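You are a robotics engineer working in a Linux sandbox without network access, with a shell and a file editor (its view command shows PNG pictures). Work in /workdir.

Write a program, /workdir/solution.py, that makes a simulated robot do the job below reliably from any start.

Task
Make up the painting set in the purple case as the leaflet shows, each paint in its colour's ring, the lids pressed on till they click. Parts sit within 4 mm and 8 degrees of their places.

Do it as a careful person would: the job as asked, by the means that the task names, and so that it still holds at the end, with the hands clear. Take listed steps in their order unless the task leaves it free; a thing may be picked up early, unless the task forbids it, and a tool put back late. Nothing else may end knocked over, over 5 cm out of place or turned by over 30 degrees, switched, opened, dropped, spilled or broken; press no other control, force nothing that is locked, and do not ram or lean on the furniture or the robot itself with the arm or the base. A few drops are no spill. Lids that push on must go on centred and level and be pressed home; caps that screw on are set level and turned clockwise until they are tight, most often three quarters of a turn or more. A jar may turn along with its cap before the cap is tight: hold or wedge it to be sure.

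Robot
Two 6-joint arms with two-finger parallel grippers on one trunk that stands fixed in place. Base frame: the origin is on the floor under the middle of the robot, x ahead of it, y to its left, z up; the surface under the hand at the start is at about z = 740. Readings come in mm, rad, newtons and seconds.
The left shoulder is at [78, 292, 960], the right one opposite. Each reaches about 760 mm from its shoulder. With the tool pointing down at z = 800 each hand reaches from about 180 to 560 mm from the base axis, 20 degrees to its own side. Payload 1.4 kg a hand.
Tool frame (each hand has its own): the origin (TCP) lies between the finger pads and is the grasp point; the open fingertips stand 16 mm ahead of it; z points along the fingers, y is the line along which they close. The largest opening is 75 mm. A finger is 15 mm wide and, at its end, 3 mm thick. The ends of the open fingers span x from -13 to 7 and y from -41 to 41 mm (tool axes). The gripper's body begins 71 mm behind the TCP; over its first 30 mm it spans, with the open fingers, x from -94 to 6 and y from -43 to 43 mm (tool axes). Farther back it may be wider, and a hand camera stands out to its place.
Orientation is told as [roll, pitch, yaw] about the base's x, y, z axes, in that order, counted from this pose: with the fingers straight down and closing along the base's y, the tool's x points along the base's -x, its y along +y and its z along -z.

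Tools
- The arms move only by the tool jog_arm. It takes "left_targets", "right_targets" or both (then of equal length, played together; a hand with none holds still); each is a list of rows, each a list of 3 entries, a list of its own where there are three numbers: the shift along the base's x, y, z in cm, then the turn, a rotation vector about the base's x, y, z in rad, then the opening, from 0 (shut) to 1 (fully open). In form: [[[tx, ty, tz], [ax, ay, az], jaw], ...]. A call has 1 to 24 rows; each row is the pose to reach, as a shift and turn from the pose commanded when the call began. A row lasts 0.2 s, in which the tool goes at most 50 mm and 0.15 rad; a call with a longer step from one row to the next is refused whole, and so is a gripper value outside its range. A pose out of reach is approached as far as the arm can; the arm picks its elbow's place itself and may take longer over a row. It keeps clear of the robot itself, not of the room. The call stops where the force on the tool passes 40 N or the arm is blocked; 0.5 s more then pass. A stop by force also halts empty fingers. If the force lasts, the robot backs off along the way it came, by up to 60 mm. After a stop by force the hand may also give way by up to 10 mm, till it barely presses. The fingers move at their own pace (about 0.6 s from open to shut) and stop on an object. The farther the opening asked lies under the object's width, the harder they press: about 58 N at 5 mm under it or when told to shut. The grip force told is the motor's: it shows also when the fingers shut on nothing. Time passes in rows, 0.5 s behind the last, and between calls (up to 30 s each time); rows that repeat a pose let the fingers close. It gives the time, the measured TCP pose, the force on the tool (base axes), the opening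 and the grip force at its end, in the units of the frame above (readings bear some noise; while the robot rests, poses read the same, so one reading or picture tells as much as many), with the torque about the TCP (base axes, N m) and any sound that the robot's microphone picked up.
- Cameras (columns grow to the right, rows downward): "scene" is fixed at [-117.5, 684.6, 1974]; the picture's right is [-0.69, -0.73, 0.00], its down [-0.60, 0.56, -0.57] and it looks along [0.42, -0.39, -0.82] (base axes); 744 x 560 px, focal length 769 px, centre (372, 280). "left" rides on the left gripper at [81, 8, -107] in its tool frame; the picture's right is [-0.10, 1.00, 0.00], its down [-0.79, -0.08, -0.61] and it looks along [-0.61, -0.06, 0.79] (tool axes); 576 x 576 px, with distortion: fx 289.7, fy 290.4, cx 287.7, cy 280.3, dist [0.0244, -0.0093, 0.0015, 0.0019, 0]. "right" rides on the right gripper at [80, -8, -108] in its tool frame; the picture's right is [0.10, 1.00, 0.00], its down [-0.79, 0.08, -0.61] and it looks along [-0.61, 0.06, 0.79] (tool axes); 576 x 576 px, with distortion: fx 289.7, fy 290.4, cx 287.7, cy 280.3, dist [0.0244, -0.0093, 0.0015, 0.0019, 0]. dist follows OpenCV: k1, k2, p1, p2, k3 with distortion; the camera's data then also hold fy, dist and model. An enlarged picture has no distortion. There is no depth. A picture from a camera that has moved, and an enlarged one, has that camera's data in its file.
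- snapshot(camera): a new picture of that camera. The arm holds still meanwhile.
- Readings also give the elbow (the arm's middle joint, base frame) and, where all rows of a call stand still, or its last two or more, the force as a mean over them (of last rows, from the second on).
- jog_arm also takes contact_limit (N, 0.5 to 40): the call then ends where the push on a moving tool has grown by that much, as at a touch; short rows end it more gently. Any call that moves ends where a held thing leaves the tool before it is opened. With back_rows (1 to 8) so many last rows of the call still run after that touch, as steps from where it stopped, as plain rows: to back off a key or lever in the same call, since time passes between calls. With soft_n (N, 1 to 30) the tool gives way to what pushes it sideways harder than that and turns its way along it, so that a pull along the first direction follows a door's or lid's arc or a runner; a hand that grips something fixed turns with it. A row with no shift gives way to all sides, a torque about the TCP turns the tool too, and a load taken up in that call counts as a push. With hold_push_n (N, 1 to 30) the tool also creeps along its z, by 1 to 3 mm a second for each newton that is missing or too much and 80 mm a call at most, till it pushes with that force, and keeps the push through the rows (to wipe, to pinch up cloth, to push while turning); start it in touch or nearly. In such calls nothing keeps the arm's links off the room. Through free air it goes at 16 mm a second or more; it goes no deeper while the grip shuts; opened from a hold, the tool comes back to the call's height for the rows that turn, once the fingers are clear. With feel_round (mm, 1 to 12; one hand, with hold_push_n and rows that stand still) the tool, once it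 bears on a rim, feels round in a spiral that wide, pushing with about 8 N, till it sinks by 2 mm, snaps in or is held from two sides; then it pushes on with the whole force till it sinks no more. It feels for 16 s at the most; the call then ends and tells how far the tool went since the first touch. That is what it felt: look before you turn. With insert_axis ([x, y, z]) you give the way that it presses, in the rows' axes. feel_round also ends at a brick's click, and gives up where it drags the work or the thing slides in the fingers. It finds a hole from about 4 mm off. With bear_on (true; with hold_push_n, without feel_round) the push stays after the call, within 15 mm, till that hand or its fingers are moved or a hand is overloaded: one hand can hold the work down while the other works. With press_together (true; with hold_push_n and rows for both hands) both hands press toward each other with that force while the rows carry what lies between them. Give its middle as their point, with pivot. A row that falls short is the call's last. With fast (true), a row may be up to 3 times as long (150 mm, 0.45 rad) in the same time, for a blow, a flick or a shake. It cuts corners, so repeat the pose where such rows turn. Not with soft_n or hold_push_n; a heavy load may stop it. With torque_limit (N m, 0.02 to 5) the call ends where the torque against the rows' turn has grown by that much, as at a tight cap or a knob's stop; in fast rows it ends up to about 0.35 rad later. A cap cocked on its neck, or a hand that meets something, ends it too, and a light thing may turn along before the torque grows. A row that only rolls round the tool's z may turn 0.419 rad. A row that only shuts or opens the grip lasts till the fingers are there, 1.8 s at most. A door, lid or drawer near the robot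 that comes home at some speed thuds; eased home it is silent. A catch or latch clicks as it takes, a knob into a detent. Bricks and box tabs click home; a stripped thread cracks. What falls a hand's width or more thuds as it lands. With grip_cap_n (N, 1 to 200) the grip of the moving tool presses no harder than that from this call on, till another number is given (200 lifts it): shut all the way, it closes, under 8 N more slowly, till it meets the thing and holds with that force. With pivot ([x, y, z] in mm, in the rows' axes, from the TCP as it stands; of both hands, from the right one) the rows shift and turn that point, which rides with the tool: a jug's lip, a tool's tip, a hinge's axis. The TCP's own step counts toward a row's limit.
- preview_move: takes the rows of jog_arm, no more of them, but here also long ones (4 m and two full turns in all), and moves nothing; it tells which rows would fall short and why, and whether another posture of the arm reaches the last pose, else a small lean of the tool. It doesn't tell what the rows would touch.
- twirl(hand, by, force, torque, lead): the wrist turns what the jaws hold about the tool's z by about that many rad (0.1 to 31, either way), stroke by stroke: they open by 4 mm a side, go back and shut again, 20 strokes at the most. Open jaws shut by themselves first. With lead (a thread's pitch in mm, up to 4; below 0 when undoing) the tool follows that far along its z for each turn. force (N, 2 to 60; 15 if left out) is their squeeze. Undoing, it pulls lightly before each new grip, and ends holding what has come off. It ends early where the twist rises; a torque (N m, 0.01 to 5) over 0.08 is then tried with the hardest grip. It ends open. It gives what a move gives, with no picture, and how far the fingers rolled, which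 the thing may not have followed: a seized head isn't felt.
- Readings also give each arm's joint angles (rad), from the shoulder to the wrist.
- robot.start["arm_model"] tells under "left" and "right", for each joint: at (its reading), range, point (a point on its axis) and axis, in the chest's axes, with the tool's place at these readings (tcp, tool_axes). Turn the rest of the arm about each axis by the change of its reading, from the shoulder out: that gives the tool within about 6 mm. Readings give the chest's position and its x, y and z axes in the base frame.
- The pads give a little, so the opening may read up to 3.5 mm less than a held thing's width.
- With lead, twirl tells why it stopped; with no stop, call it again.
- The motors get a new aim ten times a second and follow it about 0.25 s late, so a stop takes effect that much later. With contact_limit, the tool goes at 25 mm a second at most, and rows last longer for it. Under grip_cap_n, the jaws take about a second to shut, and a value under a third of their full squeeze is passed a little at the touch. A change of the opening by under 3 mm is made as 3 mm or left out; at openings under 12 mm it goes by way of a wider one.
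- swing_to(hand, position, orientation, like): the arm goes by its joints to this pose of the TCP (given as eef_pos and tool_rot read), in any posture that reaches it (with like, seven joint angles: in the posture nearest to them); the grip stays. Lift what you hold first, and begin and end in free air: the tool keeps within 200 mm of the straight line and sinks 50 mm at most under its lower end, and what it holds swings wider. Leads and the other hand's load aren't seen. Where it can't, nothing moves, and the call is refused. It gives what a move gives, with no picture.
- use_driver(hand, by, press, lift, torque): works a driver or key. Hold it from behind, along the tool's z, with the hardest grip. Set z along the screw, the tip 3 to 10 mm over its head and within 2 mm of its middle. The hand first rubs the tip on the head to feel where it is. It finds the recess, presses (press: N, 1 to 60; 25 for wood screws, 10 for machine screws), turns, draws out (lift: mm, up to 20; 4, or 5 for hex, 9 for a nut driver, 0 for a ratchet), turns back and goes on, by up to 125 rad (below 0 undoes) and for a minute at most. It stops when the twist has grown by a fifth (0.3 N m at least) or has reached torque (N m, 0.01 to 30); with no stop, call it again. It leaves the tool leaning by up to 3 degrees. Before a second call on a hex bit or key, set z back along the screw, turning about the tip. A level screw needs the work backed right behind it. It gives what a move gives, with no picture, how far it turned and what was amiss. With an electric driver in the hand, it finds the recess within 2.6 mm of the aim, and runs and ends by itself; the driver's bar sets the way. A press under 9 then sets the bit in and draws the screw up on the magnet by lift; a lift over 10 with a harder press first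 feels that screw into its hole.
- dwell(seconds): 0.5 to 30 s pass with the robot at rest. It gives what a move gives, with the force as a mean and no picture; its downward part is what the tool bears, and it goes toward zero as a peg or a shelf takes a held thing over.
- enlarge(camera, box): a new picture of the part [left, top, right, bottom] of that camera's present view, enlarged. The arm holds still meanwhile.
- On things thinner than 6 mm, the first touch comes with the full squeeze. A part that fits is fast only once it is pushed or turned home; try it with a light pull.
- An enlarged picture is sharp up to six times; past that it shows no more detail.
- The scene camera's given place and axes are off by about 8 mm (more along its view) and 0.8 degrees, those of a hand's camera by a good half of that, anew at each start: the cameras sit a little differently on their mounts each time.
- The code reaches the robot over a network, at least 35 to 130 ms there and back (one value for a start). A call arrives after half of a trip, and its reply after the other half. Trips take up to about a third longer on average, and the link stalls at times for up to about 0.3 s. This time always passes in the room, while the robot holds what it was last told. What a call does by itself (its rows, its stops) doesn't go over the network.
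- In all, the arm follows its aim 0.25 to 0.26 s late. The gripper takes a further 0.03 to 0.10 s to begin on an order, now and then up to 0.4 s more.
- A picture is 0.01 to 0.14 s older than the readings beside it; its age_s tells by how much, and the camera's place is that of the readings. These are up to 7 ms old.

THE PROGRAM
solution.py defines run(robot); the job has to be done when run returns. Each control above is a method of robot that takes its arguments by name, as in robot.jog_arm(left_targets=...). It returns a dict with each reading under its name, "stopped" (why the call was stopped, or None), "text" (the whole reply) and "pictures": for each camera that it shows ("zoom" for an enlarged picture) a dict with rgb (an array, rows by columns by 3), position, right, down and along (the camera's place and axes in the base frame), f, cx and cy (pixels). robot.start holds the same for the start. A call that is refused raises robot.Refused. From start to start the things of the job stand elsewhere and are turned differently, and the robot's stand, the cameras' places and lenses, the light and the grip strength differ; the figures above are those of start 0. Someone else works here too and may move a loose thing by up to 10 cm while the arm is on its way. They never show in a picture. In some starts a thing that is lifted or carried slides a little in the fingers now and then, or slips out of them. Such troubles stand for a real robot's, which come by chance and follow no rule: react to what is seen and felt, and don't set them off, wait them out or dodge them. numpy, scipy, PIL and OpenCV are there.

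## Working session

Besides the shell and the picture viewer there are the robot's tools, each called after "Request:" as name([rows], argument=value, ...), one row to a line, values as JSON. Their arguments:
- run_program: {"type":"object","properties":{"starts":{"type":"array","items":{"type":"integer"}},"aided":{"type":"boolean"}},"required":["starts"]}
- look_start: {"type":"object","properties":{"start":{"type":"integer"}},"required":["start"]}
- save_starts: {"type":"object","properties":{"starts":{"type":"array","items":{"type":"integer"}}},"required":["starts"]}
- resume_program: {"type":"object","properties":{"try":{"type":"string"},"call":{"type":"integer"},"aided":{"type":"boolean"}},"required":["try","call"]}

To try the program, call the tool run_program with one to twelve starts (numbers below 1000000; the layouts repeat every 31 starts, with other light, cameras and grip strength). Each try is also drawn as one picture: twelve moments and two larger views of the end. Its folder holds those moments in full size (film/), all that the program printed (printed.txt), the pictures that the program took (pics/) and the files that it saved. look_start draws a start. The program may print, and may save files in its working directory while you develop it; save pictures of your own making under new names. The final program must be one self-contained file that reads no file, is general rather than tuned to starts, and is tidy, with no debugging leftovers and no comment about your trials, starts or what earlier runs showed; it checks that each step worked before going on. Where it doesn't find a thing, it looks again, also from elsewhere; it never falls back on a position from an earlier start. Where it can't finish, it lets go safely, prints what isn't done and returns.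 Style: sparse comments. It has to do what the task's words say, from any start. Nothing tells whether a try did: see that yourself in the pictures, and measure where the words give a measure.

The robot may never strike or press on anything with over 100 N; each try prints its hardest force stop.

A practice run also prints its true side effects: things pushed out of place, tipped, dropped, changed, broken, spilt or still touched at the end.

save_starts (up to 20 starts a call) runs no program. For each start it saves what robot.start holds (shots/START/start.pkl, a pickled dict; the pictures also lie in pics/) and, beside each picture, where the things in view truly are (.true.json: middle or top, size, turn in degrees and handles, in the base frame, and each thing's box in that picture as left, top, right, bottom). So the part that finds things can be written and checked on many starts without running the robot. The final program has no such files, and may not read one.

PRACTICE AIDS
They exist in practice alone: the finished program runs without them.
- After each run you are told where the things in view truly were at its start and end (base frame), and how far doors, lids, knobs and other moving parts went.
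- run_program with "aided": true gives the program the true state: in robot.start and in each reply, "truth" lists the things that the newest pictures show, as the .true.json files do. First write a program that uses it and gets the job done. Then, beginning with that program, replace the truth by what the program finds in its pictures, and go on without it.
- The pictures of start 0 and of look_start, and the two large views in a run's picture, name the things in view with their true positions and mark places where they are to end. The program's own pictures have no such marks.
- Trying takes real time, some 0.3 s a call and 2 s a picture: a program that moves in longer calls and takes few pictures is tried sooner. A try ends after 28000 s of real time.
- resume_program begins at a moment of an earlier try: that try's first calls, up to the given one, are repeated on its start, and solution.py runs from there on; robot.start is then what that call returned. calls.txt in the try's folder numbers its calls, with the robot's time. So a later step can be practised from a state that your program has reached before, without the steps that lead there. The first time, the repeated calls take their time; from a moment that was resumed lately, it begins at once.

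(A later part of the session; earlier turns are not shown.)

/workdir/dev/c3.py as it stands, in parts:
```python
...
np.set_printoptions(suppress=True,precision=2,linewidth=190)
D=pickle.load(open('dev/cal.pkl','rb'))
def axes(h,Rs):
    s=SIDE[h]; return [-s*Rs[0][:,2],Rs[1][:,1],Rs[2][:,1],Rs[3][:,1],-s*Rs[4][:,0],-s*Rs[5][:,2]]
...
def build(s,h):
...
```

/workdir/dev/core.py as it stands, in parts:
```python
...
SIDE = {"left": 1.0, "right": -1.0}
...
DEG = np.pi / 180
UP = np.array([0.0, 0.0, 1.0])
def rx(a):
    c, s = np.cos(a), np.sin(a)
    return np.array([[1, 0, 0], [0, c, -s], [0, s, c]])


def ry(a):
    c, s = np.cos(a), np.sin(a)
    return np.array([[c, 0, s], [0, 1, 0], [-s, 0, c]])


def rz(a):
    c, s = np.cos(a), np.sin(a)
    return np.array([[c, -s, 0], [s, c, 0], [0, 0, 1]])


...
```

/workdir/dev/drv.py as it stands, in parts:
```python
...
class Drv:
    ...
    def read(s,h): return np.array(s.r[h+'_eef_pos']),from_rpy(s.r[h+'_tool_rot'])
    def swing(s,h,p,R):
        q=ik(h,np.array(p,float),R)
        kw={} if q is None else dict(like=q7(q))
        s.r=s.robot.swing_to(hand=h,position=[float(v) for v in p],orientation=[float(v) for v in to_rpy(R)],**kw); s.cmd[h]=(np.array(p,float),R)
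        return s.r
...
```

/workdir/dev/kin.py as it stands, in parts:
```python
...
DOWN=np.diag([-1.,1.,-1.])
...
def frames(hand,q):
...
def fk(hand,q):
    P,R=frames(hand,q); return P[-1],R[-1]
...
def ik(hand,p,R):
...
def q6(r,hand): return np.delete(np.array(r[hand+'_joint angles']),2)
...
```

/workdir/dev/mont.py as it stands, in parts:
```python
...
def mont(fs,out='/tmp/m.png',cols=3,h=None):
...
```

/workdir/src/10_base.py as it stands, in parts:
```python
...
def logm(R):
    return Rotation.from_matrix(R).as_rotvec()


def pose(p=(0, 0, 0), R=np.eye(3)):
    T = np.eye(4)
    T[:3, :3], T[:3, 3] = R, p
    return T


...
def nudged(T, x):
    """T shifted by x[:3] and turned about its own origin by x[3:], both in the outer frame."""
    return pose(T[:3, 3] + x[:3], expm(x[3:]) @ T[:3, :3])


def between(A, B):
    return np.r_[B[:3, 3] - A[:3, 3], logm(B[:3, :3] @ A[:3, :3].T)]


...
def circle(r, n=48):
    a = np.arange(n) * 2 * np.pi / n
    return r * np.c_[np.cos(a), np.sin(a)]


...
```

```bash
cd /workdir; cat > dev/c4.py <<'E'
from c3 import *
def fk2(h,q,l):
    s=SIDE[h]
    R1=rz(-s*q[0]); p1=np.array([60,300*s,960.+l[3]])
    p2=p1+R1@[20+l[0],l[4],0]; R2=R1@rx(l[5]*DEG/5)@ry(q[1])
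    p3=p2+R2@[0,0,264+l[1]]; R3=R2@ry(q[2])
    p4=p3+R3@[-60,0,245+l[2]]; R4=R3@ry(q[3])
    p5=p4+R4@[0,0,74]; R5=R4@rx(-s*(q[4]-np.pi/2))
    R6=R5@rz(-s*q[5]); return p5+R6@[44,0,166.3],R6
def feats(o,h,mode):
    # columns: effect on tool twist (world)
    q=o['q']; P,Rs=frames(h,q); A=axes(h,Rs); c=o['given'][:3,3]
    J=np.array([np.r_[np.cross(A[j],c-P[j]),A[j]] for j in range(6)]).T*DEG
    R=Rs[5]; own=[J,np.r_[R,0*R]*1.3,np.r_[0*R,R]*DEG*.2]; own[0]=J*3
    own[1]*=3
    com=[J*o['g']*.5,J*o['dir']*.1,J*np.tanh(o['g']/.05)*.2]
    if 'L' in mode: own.append(np.array([np.r_[v,0,0,0] for v in(Rs[0][:,0],Rs[1][:,2],Rs[2][:,2],UP,Rs[0][:,1])]).T)
    if 'G' in mode: own.append(J*o['g']*.3)
    if 'D' in mode: own.append(J*o['dir']*.1)
    if 'S' in mode: own.append(J*np.tanh(o['g']/.05)*.2)
    if 'K' in mode: own.append(J*(q-[.6,.6,1.4,1.1,1.57,0])*.5)
    if 'H' in mode: own+= [J*np.sin(2*q)*.3,J*np.cos(2*q)*.3]
    if 'B' in mode: own.append(np.array([np.r_[np.cross(a,c-P[0]),a] for a in np.eye(3)[:2]]).T*DEG*.3)
    if 'F' in mode: own.append(np.r_[o['given'][:3,2]*(c[2]-756)/abs(o['given'][2,2])*.01,0,0,0][:,None])
    return np.concatenate(own,1),np.concatenate(com,1)
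sets=[]
for s in D:
  for h in SIDE:
    M=build(s,h); x=least_squares(res,np.zeros(42),args=(M,h,''),loss='soft_l1').x
    for o in M:
        T=pose(*fk(h,o['q']+x[:6]*DEG))@nudged(o['mount'],np.r_[x[6:9],x[9:12]*DEG])
        o['e']=between(T,nudged(o['case'],np.r_[x[12:14],0,0,0,x[14]*DEG])@o['cam'])
        Rc=np.kron(np.eye(2),o['case'][:3,:3]); o['W']=o['L']@Rc.T
    sets.append((h,M))
for mode in ['','L','G','D','S','K','H','B','F','LF','LGF','LGFDS','LGFDSKHB']:
    A=[];b=[];W=[]
    for k,(h,M) in enumerate(sets):
        for o in M:
            own,com=feats(o,h,mode); n=own.shape[1]; row=np.zeros((6,18+n*len(sets))); row[:,:18]=com; row[:,18+k*n:18+k*n+n]=own
            A.append(row);b.append(o['e']);W.append(o['W'])
    A=np.array(A);b=np.array(b);W=np.array(W)
    Aw=(W@A).reshape(-1,A.shape[2]); bw=(W@b[...,None]).ravel()
    x=np.linalg.solve(Aw.T@Aw/2+np.eye(A.shape[2]),Aw.T@bw/2); r=b-A@x
    v=np.array([o['tool'][:3,3]-o['given'][:3,3] for h,M in sets for o in M]); rt=r[:,:3]+np.cross(r[:,3:],v)
    print(mode,'chi',np.round((bw-Aw@x).std(),2),rt.std(0),r[:,3:].std(0)/DEG, x[:6]*.5,x[6:12]*.1,x[12:18]*.2)
    if mode in('L','F'): print(x[18:].reshape(8,-1)[:,12:].T)
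E
cd dev; sed -i "s#'dev/cal.pkl'#'/workdir/dev/cal.pkl'#" c3.py; python3 c4.py
```

```text
 chi 3.31 [0.71 0.69 0.95] [0.27 0.18 0.13] [0.   0.05 0.08 0.35 0.16 0.01] [-0.07 -0.02 -0.    0.   -0.05 -0.02] [ 0.   -0.02 -0.02  0.1   0.07 -0.01]
L chi 3.15 [0.67 0.66 0.95] [0.26 0.17 0.13] [ 0.    0.04  0.03  0.33 -0.07 -0.  ] [-0.07 -0.02 -0.   -0.   -0.05 -0.02] [ 0.   -0.01 -0.02  0.1   0.07 -0.01]
[[ 0.01 -1.3   1.54  1.26 -0.89 -0.61  0.83  0.91]
 [-0.27  0.47 -0.17 -0.44 -0.28 -0.67 -0.41 -0.78]
 [-0.65  0.3  -1.56 -1.46 -0.05  0.23 -0.8  -0.38]
 [-1.11  2.18 -1.2  -2.96  0.23 -1.67 -2.03  1.36]
 [-1.33  1.98 -1.43  1.35 -0.29  2.49 -1.09  1.8 ]]
G chi 3.24 [0.7  0.68 0.94] [0.27 0.18 0.13] [0.   0.04 0.07 0.3  0.15 0.02] [-0.07 -0.02 -0.01 -0.   -0.05 -0.01] [ 0.   -0.02 -0.02  0.1   0.07 -0.01]
D chi 3.24 [0.7  0.69 0.93] [0.27 0.18 0.13] [0.   0.05 0.08 0.34 0.13 0.02] [-0.06 -0.02 -0.    0.   -0.04 -0.01] [ 0.   -0.02 -0.02  0.1   0.08 -0.01]
S chi 3.27 [0.7  0.68 0.95] [0.27 0.18 0.13] [ 0.    0.05  0.07  0.34  0.14 -0.01] [-0.07 -0.02 -0.01 -0.   -0.04 -0.02] [ 0.   -0.02 -0.02  0.09  0.06 -0.01]
K chi 3.22 [0.69 0.7  0.95] [0.27 0.17 0.13] [ 0.    0.07 -0.03  0.59 -0.45  0.  ] [-0.07 -0.02 -0.   -0.   -0.05 -0.03] [ 0.   -0.03 -0.    0.09  0.07 -0.02]
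H chi 3.06 [0.67 0.67 0.93] [0.27 0.17 0.12] [ 0.    0.12 -0.03  0.51  0.36 -0.03] [-0.07 -0.02 -0.   -0.01 -0.05 -0.02] [ 0.   -0.04  0.    0.09  0.06 -0.02]
B chi 2.39 [0.61 0.62 0.47] [0.16 0.15 0.1 ] [ 0.    0.04  0.06  0.37  0.87 -0.04] [-0.07 -0.02 -0.   -0.   -0.04 -0.01] [ 0.   -0.   -0.02  0.09  0.06 -0.02]
F chi 3.29 [0.71 0.68 0.96] [0.27 0.18 0.13] [0.   0.05 0.07 0.37 0.16 0.01] [-0.07 -0.02 -0.    0.   -0.05 -0.02] [ 0.   -0.02 -0.02  0.1   0.07 -0.01]
[[ 0.11  0.15 -0.01 -0.14  0.   -0.14  0.57 -0.16]]
LF chi 3.12 [0.66 0.65 0.96] [0.26 0.17 0.13] [ 0.    0.04  0.02  0.35 -0.04 -0.01] [-0.07 -0.02  0.   -0.   -0.05 -0.02] [ 0.   -0.01 -0.02  0.1   0.06 -0.01]
LGF chi 3.07 [0.66 0.63 0.95] [0.25 0.17 0.13] [ 0.    0.04  0.02  0.32 -0.01  0.  ] [-0.07 -0.02 -0.   -0.   -0.05 -0.02] [ 0.   -0.02 -0.02  0.1   0.06 -0.01]
LGFDS chi 2.95 [0.64 0.61 0.93] [0.25 0.17 0.13] [ 0.    0.04  0.03  0.3  -0.01 -0.02] [-0.07 -0.02 -0.   -0.   -0.03 -0.02] [ 0.   -0.02 -0.02  0.08  0.06 -0.01]
LGFDSKHB chi 1.79 [0.48 0.51 0.39] [0.15 0.13 0.08] [ 0.    0.1  -0.12  0.71  0.63 -0.07] [-0.07 -0.02 -0.   -0.01 -0.04 -0.02] [ 0.   -0.01  0.01  0.06  0.06 -0.03]
```

```bash
cd /workdir; cat > solution.py <<'E'
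import sys,time; sys.path.insert(0,'/workdir/dev')
from drv import *
def run(robot):
    d=Drv(robot); rng=np.random.default_rng(1); log=[]
    q0={}
    for h,s in SIDE.items():
        R=rz(-.3*s)@ry(-.3 if s>0 else -.1)@DOWN; p=np.array([540 if s>0 else 400,200*s,830.]); d.swing(h,p,R); q0[h]=ik(h,p,R)
    def go(dq,hold):
        kw={}
        for h in SIDE:
            p,R=fk(h,q0[h]+dq); p0,R0=d.cmd[h]
            kw[h+'_targets']=[[((p-p0)/10).tolist(),logm(R@R0.T).tolist(),1]]*(1+hold); d.cmd[h]=(p,R)
        d.r=robot.jog_arm(**kw)
        log.append((dq.copy(),hold,[ik(h,*d.read(h))-q0[h] for h in SIDE],[q6(d.r,h)-q0[h] for h in SIDE],d.r['stopped']))
    t=time.time()
    sg=np.array([1,1,-1,1,1,1])
    for v in list(range(0,12))+list(range(12,-12,-1))+list(range(-12,12))+list(range(12,-1,-1)):
        go(sg*v*.002,0)
    dq=np.zeros(6)
    for k in range(70):
        dq=np.clip(dq+rng.normal(size=6)*.012,-.04,.04); go(dq,0)
        if k%5==0: go(dq,4)
    print(time.time()-t)
    pickle.dump(log,open('log.pkl','wb'))
E
```

```text
(no output)
```

Request:
run_program(starts=[6], aided=true)

```text
start 6: the program ran to its end; ended at 137 s after 159 calls; force stops 0; side effects: none; picture: runs/009_start6/film.png
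truly, at the start (base frame, mm): painting set case middle [419.0, 75.0, 749.0], turned -90.0 degrees; chunky plaster star middle [629.0, 511.0, 749.0], turned -34.0 degrees; chunky plaster butterfly middle [607.0, 71.0, 749.0], turned 142.0 degrees; chunky plaster daisy middle [295.0, 531.0, 749.0], turned -39.0 degrees; chunky plaster frog middle [581.0, 198.0, 749.0], turned 118.0 degrees; chunky plaster heart middle [251.0, 171.0, 749.0], turned 8.0 degrees; chunky plaster paw middle [551.0, 441.0, 751.0], turned 137.0 degrees; red paint pot middle [502.0, -152.0, 755.0], turned -141.0 degrees; yellow paint pot middle [378.0, -234.0, 755.0], turned -24.0 degrees; green paint pot middle [627.0, -52.0, 755.0], turned -46.0 degrees; blue paint pot middle [264.0, 47.0, 755.0], turned -75.0 degrees; pink paint pot middle [252.0, -224.0, 755.0], turned -60.0 degrees; chunky paint brush middle [272.0, 400.0, 757.0], turned -174.0 degrees; chunky paint brush middle [316.0, 405.0, 757.0], turned -174.0 degrees; paint pot lid middle [249.0, -68.0, 746.0], turned 59.0 degrees; paint pot lid middle [660.0, -230.0, 746.0], turned -151.0 degrees
truly, at the end (base frame, mm): painting set case middle [419.0, 75.0, 749.0], turned -90.0 degrees; chunky plaster star middle [629.0, 511.0, 749.0], turned -34.0 degrees; chunky plaster butterfly middle [607.0, 71.0, 749.0], turned 142.0 degrees; chunky plaster daisy middle [295.0, 531.0, 749.0], turned -39.0 degrees; chunky plaster frog middle [581.0, 198.0, 749.0], turned 118.0 degrees; chunky plaster heart middle [251.0, 171.0, 749.0], turned 8.0 degrees; chunky plaster paw middle [551.0, 441.0, 751.0], turned 137.0 degrees; red paint pot middle [502.0, -152.0, 755.0], turned -141.0 degrees; yellow paint pot middle [386.0, -163.0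, 755.0], turned 1.0 degrees; green paint pot middle [627.0, -52.0, 755.0], turned -46.0 degrees; blue paint pot middle [264.0, 47.0, 755.0], turned -75.0 degrees; chunky paint brush middle [272.0, 400.0, 757.0], turned -174.0 degrees; chunky paint brush middle [316.0, 405.0, 757.0], turned -174.0 degrees; paint pot lid middle [249.0, -68.0, 746.0], turned 59.0 degrees; paint pot lid middle [660.0, -230.0, 746.0], turned -151.0 degrees; paint pot lid middle [469.0, -226.0, 746.0], turned 77.0 degrees
160.7669653892517
```

```bash
cd /workdir; python3 -c "import matplotlib; print(matplotlib.__version__)"; cat > dev/plot.py <<'E'
import numpy as np,cv2
def panel(series,W=340,H=300,title='',line=True):
    im=np.full((H,W,3),255,np.uint8); X=np.concatenate([np.asarray(s[0],float) for s in series]);Y=np.concatenate([np.asarray(s[1],float) for s in series])
    x0,x1,y0,y1=np.nanmin(X),np.nanmax(X)+1e-9,np.nanmin(Y),np.nanmax(Y)+1e-9
    f=lambda x,y:(int(30+(x-x0)/(x1-x0)*(W-40)),int(H-20-(y-y0)/(y1-y0)*(H-40)))
    if y0<0<y1: cv2.line(im,f(x0,0),f(x1,0),(200,200,200))
    if x0<0<x1: cv2.line(im,f(0,y0),f(0,y1),(200,200,200))
    for s,c in zip(series,[(220,0,0),(0,0,220),(0,150,0),(200,120,0),(150,0,150),(0,150,150)]):
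        P=[f(x,y) for x,y in zip(*s) if np.isfinite(x+y)]
        if line: cv2.polylines(im,[np.array(P)],False,c,1,cv2.LINE_AA)
        for p in P: cv2.circle(im,p,2,c,-1)
    cv2.putText(im,f'{title} x[{x0:.3g},{x1:.3g}] y[{y0:.3g},{y1:.3g}]',(3,12),0,.4,(0,0,0)); return im
E
python3 -c "
import sys,pickle; sys.path.insert(0,'dev')
from plot import *; from mont import mont
L=pickle.load(open('runs/009_start6/log.pkl','rb'))
c=np.array([l[0] for l in L])*1000; q=np.array([l[2] for l in L])*1000; hold=np.array([l[1] for l in L])
ims=[panel([(c[:73,j],q[:73,k,j]) for k in (0,1)],title=f'j{j}') for j in range(6)]
ims+=[panel([((c[74:,j]-q[73:-1,k,j]),(q[74:,k,j]-q[73:-1,k,j])) for k in (0,1)],title='move vs pull',line=False) for j in range(6)]
ims+=[panel([((c[74:,j]-q[73:-1,k,j]),(c[74:,j]-q[74:,k,j])) for k in (0,1)],title='lag vs pull',line=False) for j in range(6)]
mont(ims,cols=6)
i=np.where(hold>0)[0]; print(np.round(abs(q[i]-q[i-1]).max(0),1),set(l[4] for l in L))
"
```

```text
[[3.6 2.6 3.2 4.3 3.1 2.1]
 [1.2 0.8 1.1 1.3 2.2 1.4]] {None}Traceback (most recent call last):
  File "<string>", line 1, in <module>
    import matplotlib; print(matplotlib.__version__)
    ^^^^^^^^^^^^^^^^^
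ModuleNotFoundError: No module named 'matplotlib'
```

View /tmp/m.png

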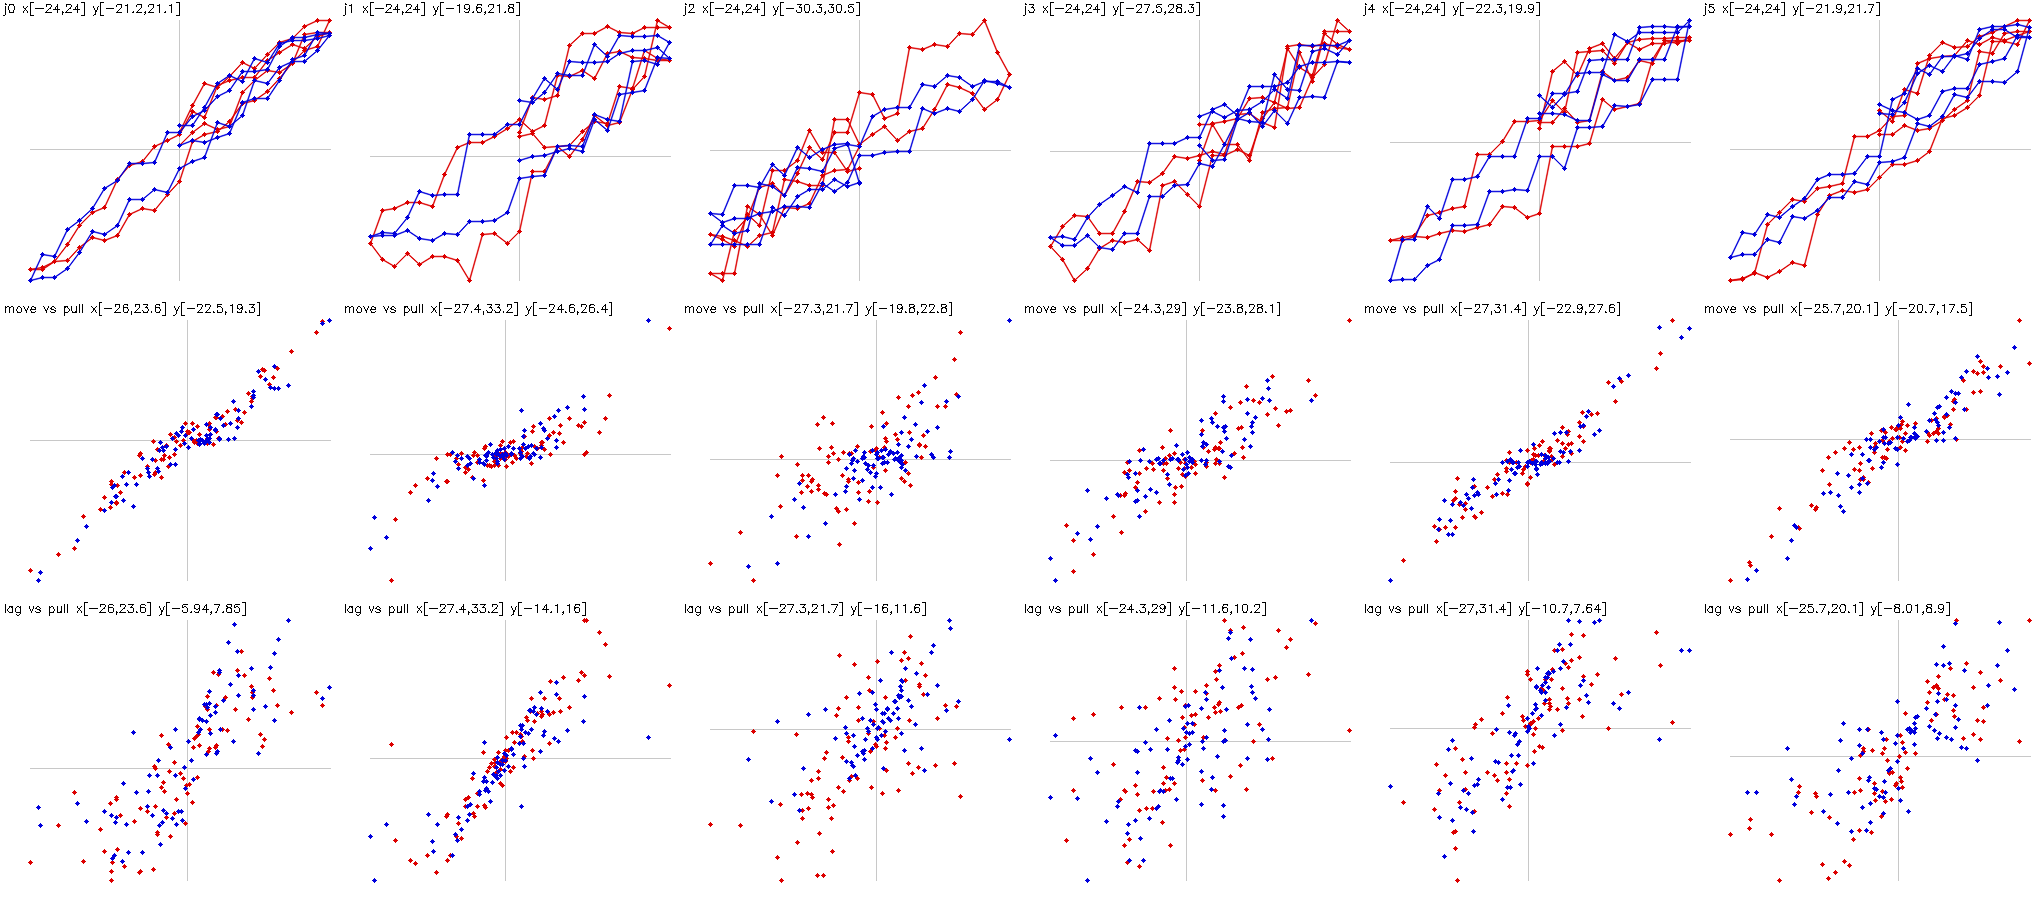

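```bash
cd /workdir && ls -la . src dev runs | head -120 && cat src/10_base.py src/20_view.py
```

```text
.:
total 36
drwxr-xr-x  8 agent agent 4096 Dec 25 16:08 .
drwxr-xr-x 22 root  root  4096 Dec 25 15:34 ..
drwxr-xr-x  3 agent agent 4096 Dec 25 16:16 dev
drwxr-xr-x  2 agent agent 4096 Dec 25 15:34 pics
drwxr-xr-x 15 agent agent 4096 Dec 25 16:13 runs
drwxr-xr-x 35 agent agent 4096 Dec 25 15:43 shots
-rw-r--r--  1 agent agent 1045 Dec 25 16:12 solution.py
drwxr-xr-x  2 agent agent 4096 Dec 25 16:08 src
drwxr-xr-x  3 agent agent 4096 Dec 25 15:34 start0

dev:
total 1252
drwxr-xr-x 3 agent agent    4096 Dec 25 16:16 .
drwxr-xr-x 8 agent agent    4096 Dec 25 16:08 ..
drwxr-xr-x 2 agent agent    4096 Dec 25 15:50 __pycache__
-rw-r--r-- 1 agent agent     226 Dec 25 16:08 build.py
-rw-r--r-- 1 agent agent    1450 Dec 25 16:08 c1.py
-rw-r--r-- 1 agent agent     759 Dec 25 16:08 c2.py
-rw-r--r-- 1 agent agent    2509 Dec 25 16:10 c3.py
-rw-r--r-- 1 agent agent    2568 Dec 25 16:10 c4.py
-rw-r--r-- 1 agent agent 1120719 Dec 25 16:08 cal.pkl
-rw-r--r-- 1 agent agent    1083 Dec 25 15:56 cam.py
-rw-r--r-- 1 agent agent     336 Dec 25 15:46 common.py
-rw-r--r-- 1 agent agent   15029 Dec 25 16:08 core.py
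-rw-r--r-- 1 agent agent    2357 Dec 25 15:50 drv.py
-rw-r--r-- 1 agent agent     578 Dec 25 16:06 g1.py
-rw-r--r-- 1 agent agent    1864 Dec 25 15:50 kin.py
-rw-r--r-- 1 agent agent     422 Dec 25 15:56 m1.py
-rw-r--r-- 1 agent agent    3206 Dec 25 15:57 m2.py
-rw-r--r-- 1 agent agent     348 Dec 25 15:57 m3.py
-rw-r--r-- 1 agent agent    3431 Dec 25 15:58 m4.py
-rw-r--r-- 1 agent agent    3223 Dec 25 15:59 m5.py
-rw-r--r-- 1 agent agent     807 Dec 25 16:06 mkshapes.py
-rw-r--r-- 1 agent agent     694 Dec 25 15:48 mont.py
-rw-r--r-- 1 agent agent     879 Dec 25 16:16 plot.py
-rw-r--r-- 1 agent agent   54804 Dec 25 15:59 pockets.pkl

runs:
total 60
drwxr-xr-x 15 agent agent 4096 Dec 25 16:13 .
drwxr-xr-x  8 agent agent 4096 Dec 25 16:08 ..
drwxr-xr-x  4 agent agent 4096 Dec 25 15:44 003_start0
drwxr-xr-x  4 agent agent 4096 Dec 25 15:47 004_start6
drwxr-xr-x  4 agent agent 4096 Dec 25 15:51 005_start6
drwxr-xr-x  4 agent agent 4096 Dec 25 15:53 006_start6
drwxr-xr-x  4 agent agent 4096 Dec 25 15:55 007_start1
drwxr-xr-x  4 agent agent 4096 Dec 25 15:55 007_start11
drwxr-xr-x  4 agent agent 4096 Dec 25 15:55 007_start22
drwxr-xr-x  4 agent agent 4096 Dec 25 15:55 007_start29
drwxr-xr-x  4 agent agent 4096 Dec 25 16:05 008_start12
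drwxr-xr-x  4 agent agent 4096 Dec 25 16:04 008_start21
drwxr-xr-x  4 agent agent 4096 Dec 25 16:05 008_start25
drwxr-xr-x  4 agent agent 4096 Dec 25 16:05 008_start6
drwxr-xr-x  4 agent agent 4096 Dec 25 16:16 009_start6

src:
total 28
drwxr-xr-x 2 agent agent 4096 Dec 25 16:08 .
drwxr-xr-x 8 agent agent 4096 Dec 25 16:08 ..
-rw-r--r-- 1 agent agent 2130 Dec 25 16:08 10_base.py
-rw-r--r-- 1 agent agent 2755 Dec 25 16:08 15_shapes.py
-rw-r--r-- 1 agent agent 4074 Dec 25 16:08 20_view.py
-rw-r--r-- 1 agent agent 6070 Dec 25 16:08 30_case.py
import numpy as np
import cv2
from scipy.optimize import least_squares
from scipy.spatial.transform import Rotation

TABLE = 740.0
SIDE = {"left": 1.0, "right": -1.0}
DOWN = np.diag([-1.0, 1.0, -1.0])
DEG = np.pi / 180
UP = np.array([0.0, 0.0, 1.0])


def rx(a):
    c, s = np.cos(a), np.sin(a)
    return np.array([[1, 0, 0], [0, c, -s], [0, s, c]])


def ry(a):
    c, s = np.cos(a), np.sin(a)
    return np.array([[c, 0, s], [0, 1, 0], [-s, 0, c]])


def rz(a):
    c, s = np.cos(a), np.sin(a)
    return np.array([[c, -s, 0], [s, c, 0], [0, 0, 1]])


def expm(v):
    return cv2.Rodrigues(np.asarray(v, float))[0]


def logm(R):
    return Rotation.from_matrix(R).as_rotvec()


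def pose(p=(0, 0, 0), R=np.eye(3)):
    T = np.eye(4)
    T[:3, :3], T[:3, 3] = R, p
    return T


def flat(x, y, yaw=0.0, z=TABLE):
    return pose((x, y, z), rz(yaw))


def inv(T):
    return pose(-T[:3, :3].T @ T[:3, 3], T[:3, :3].T)


def apply(T, P):
    return np.asarray(P) @ T[:3, :3].T + T[:3, 3]


def nudged(T, x):
    """T shifted by x[:3] and turned about its own origin by x[3:], both in the outer frame."""
    return pose(T[:3, 3] + x[:3], expm(x[3:]) @ T[:3, :3])


def between(A, B):
    return np.r_[B[:3, 3] - A[:3, 3], logm(B[:3, :3] @ A[:3, :3].T)]


def yaw_of(T):
    return np.arctan2(T[1, 0] - T[0, 1], T[0, 0] + T[1, 1])


def wrap(a, period=2 * np.pi):
    return (a + period / 2) % period - period / 2


def norm(v):
    return np.linalg.norm(v, axis=-1)


def unit(v):
    return v / (norm(v)[..., None] + 1e-12)


def lifted(P, z):
    return np.c_[P, np.broadcast_to(z, len(P))]


def circle(r, n=48):
    a = np.arange(n) * 2 * np.pi / n
    return r * np.c_[np.cos(a), np.sin(a)]


def resample(P, step):
    Q = np.r_[P, P[:1]]
    s = np.r_[0, np.cumsum(norm(np.diff(Q, axis=0)))]
    t = np.linspace(0, s[-1], int(round(s[-1] / step)), endpoint=False)
    return np.c_[np.interp(t, s, Q[:, 0]), np.interp(t, s, Q[:, 1])]


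def outward(P):
    t = unit(np.roll(P, -1, 0) - np.roll(P, 1, 0))
    return np.c_[t[:, 1], -t[:, 0]]


def outline(text):
    return np.array(text.split(), float).reshape(-1, 2) / 10




class View:
    """An undistorted picture. Camera poses are given apart from it, as frame-from-camera."""

    def __init__(self, picture):
        self.rgb = picture["rgb"]
        self.f = picture["f"]
        self.centre = np.array([picture["cx"], picture["cy"]]) - 0.5
        self.size = np.array(self.rgb.shape[1::-1])
        u, _, vt = np.linalg.svd(np.array([picture["right"], picture["down"], picture["along"]]).T)
        self.given = pose(picture["position"], u @ vt)
        self.smooth = cv2.GaussianBlur(self.rgb.astype(np.float32), (0, 0), 0.8)
        self.log = np.log(self.smooth + 10)
        self.hidden = np.zeros(self.rgb.shape[:2], np.uint8)

    def project(self, cam, P):
        v = (np.asarray(P) - cam[:3, 3]) @ cam[:3, :3]
        return self.f * v[..., :2] / np.maximum(v[..., 2:], 1e-3) + self.centre

    def rays(self, cam, u):
        u = np.asarray(u, float)
        return np.concatenate([(u - self.centre) / self.f, np.ones(u.shape[:-1] + (1,))], -1) @ cam[:3, :3].T

    def ground(self, cam, u, z):
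        d = self.rays(cam, u)
        return cam[:3, 3] + d * (z - cam[2, 3]) / np.minimum(d[..., 2:], -1e-3)

    def shows(self, u, margin=2):
        ok = ((u > margin) & (u < self.size - 1 - margin)).all(-1)
        i = np.where(ok[..., None], u, 0).astype(int)
        return ok & (self.hidden[i[..., 1], i[..., 0]] == 0)

    def hide(self, u, grow=0, mask=None):
        mask = self.hidden if mask is None else mask
        hull = cv2.convexHull(np.clip(u, -9000, 9000).round().astype(np.int32))
        cv2.fillConvexPoly(mask, hull, 1)
        if grow:
            cv2.polylines(mask, [hull], True, 1, int(2 * grow) + 1)

    def slopes(self, cam, P, n):
        """How far points move along the picture normals n per unit of their own shift."""
        v = (P - cam[:3, 3]) @ cam[:3, :3]
        g = np.c_[n, -(n * v[:, :2]).sum(1) / v[:, 2]] * self.f / v[:, 2:]
        return g @ cam[:3, :3].T

    def normals(self, cam, P, along, across):
        u = self.project(cam, P)
        t = unit(self.project(cam, P + 0.1 * along) - u)
        n = np.c_[t[:, 1], -t[:, 0]]
        side = ((self.project(cam, P + 0.1 * across) - u) * n).sum(1)
        return u, n * np.where(side < 0, -1, 1)[:, None]


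def sample(image, u):
    u = np.clip(u, -1e4, 1e4).astype(np.float32)
    return cv2.remap(image, u[..., 0], u[..., 1], cv2.INTER_LINEAR, borderMode=cv2.BORDER_REPLICATE)


def peak(g, k):
    i = np.arange(len(k))
    k = np.clip(k, 1, g.shape[1] - 2)
    a, b, c = g[i, k - 1], g[i, k], g[i, k + 1]
    return k + np.clip(0.5 * (a - c) / np.minimum(a - 2 * b + c, -1e-9), -1, 1)


def scan(view, u, n, reach, change):
    """Along each normal, the place where the log colour changes most in the given direction.

    Gives its offset in pixels, its strength and the log colours before and behind it."""
    s = np.arange(-reach - 3, reach + 3.1, 0.5)
    line = u[:, None] + s[None, :, None] * n[:, None]
    logs, values = sample(view.log, line), sample(view.smooth, line)
    step = ((logs[:, 6:] - logs[:, :-6]) * np.reshape(change, (-1, 1, 3))).sum(2)[:, 3:-3]
    k = (step * (1 - 0.35 * (s[6:-6] / reach) ** 2)).argmax(1)
    i = np.arange(len(k))
    sharp = norm(values[:, 2:] - values[:, :-2])
    near = abs(np.arange(sharp.shape[1]) - (k + 5)[:, None]) <= 3
    at = peak(sharp, (sharp * near).argmax(1))
    return s[0] + 0.5 * (at + 1), step[i, k], logs[i, k], logs[i, k + 12]


def purpleness(logs):
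    return np.minimum(logs[..., 0], logs[..., 2]) - logs[..., 1]


def robust_step(J, r, prior, pull, scale):
    """One reweighted least-squares step for J x = r, with a prior that pulls toward x = pull."""
    w = 1 / (1 + (r / (4 * scale)) ** 2)
    for _ in range(5):
        H = J.T @ (J * w[:, None]) / scale ** 2
        x = np.linalg.solve(H + prior, J.T @ (w * r) / scale ** 2 + prior @ pull)
        w = 1 / (1 + ((r - J @ x) / (1.5 * scale)) ** 2) ** 2
    return x, H, r - J @ x


def stiffness(mm, deg):
    return np.diag(1 / np.r_[np.broadcast_to(mm, 3), np.broadcast_to(deg, 3) * DEG] ** 2)
```

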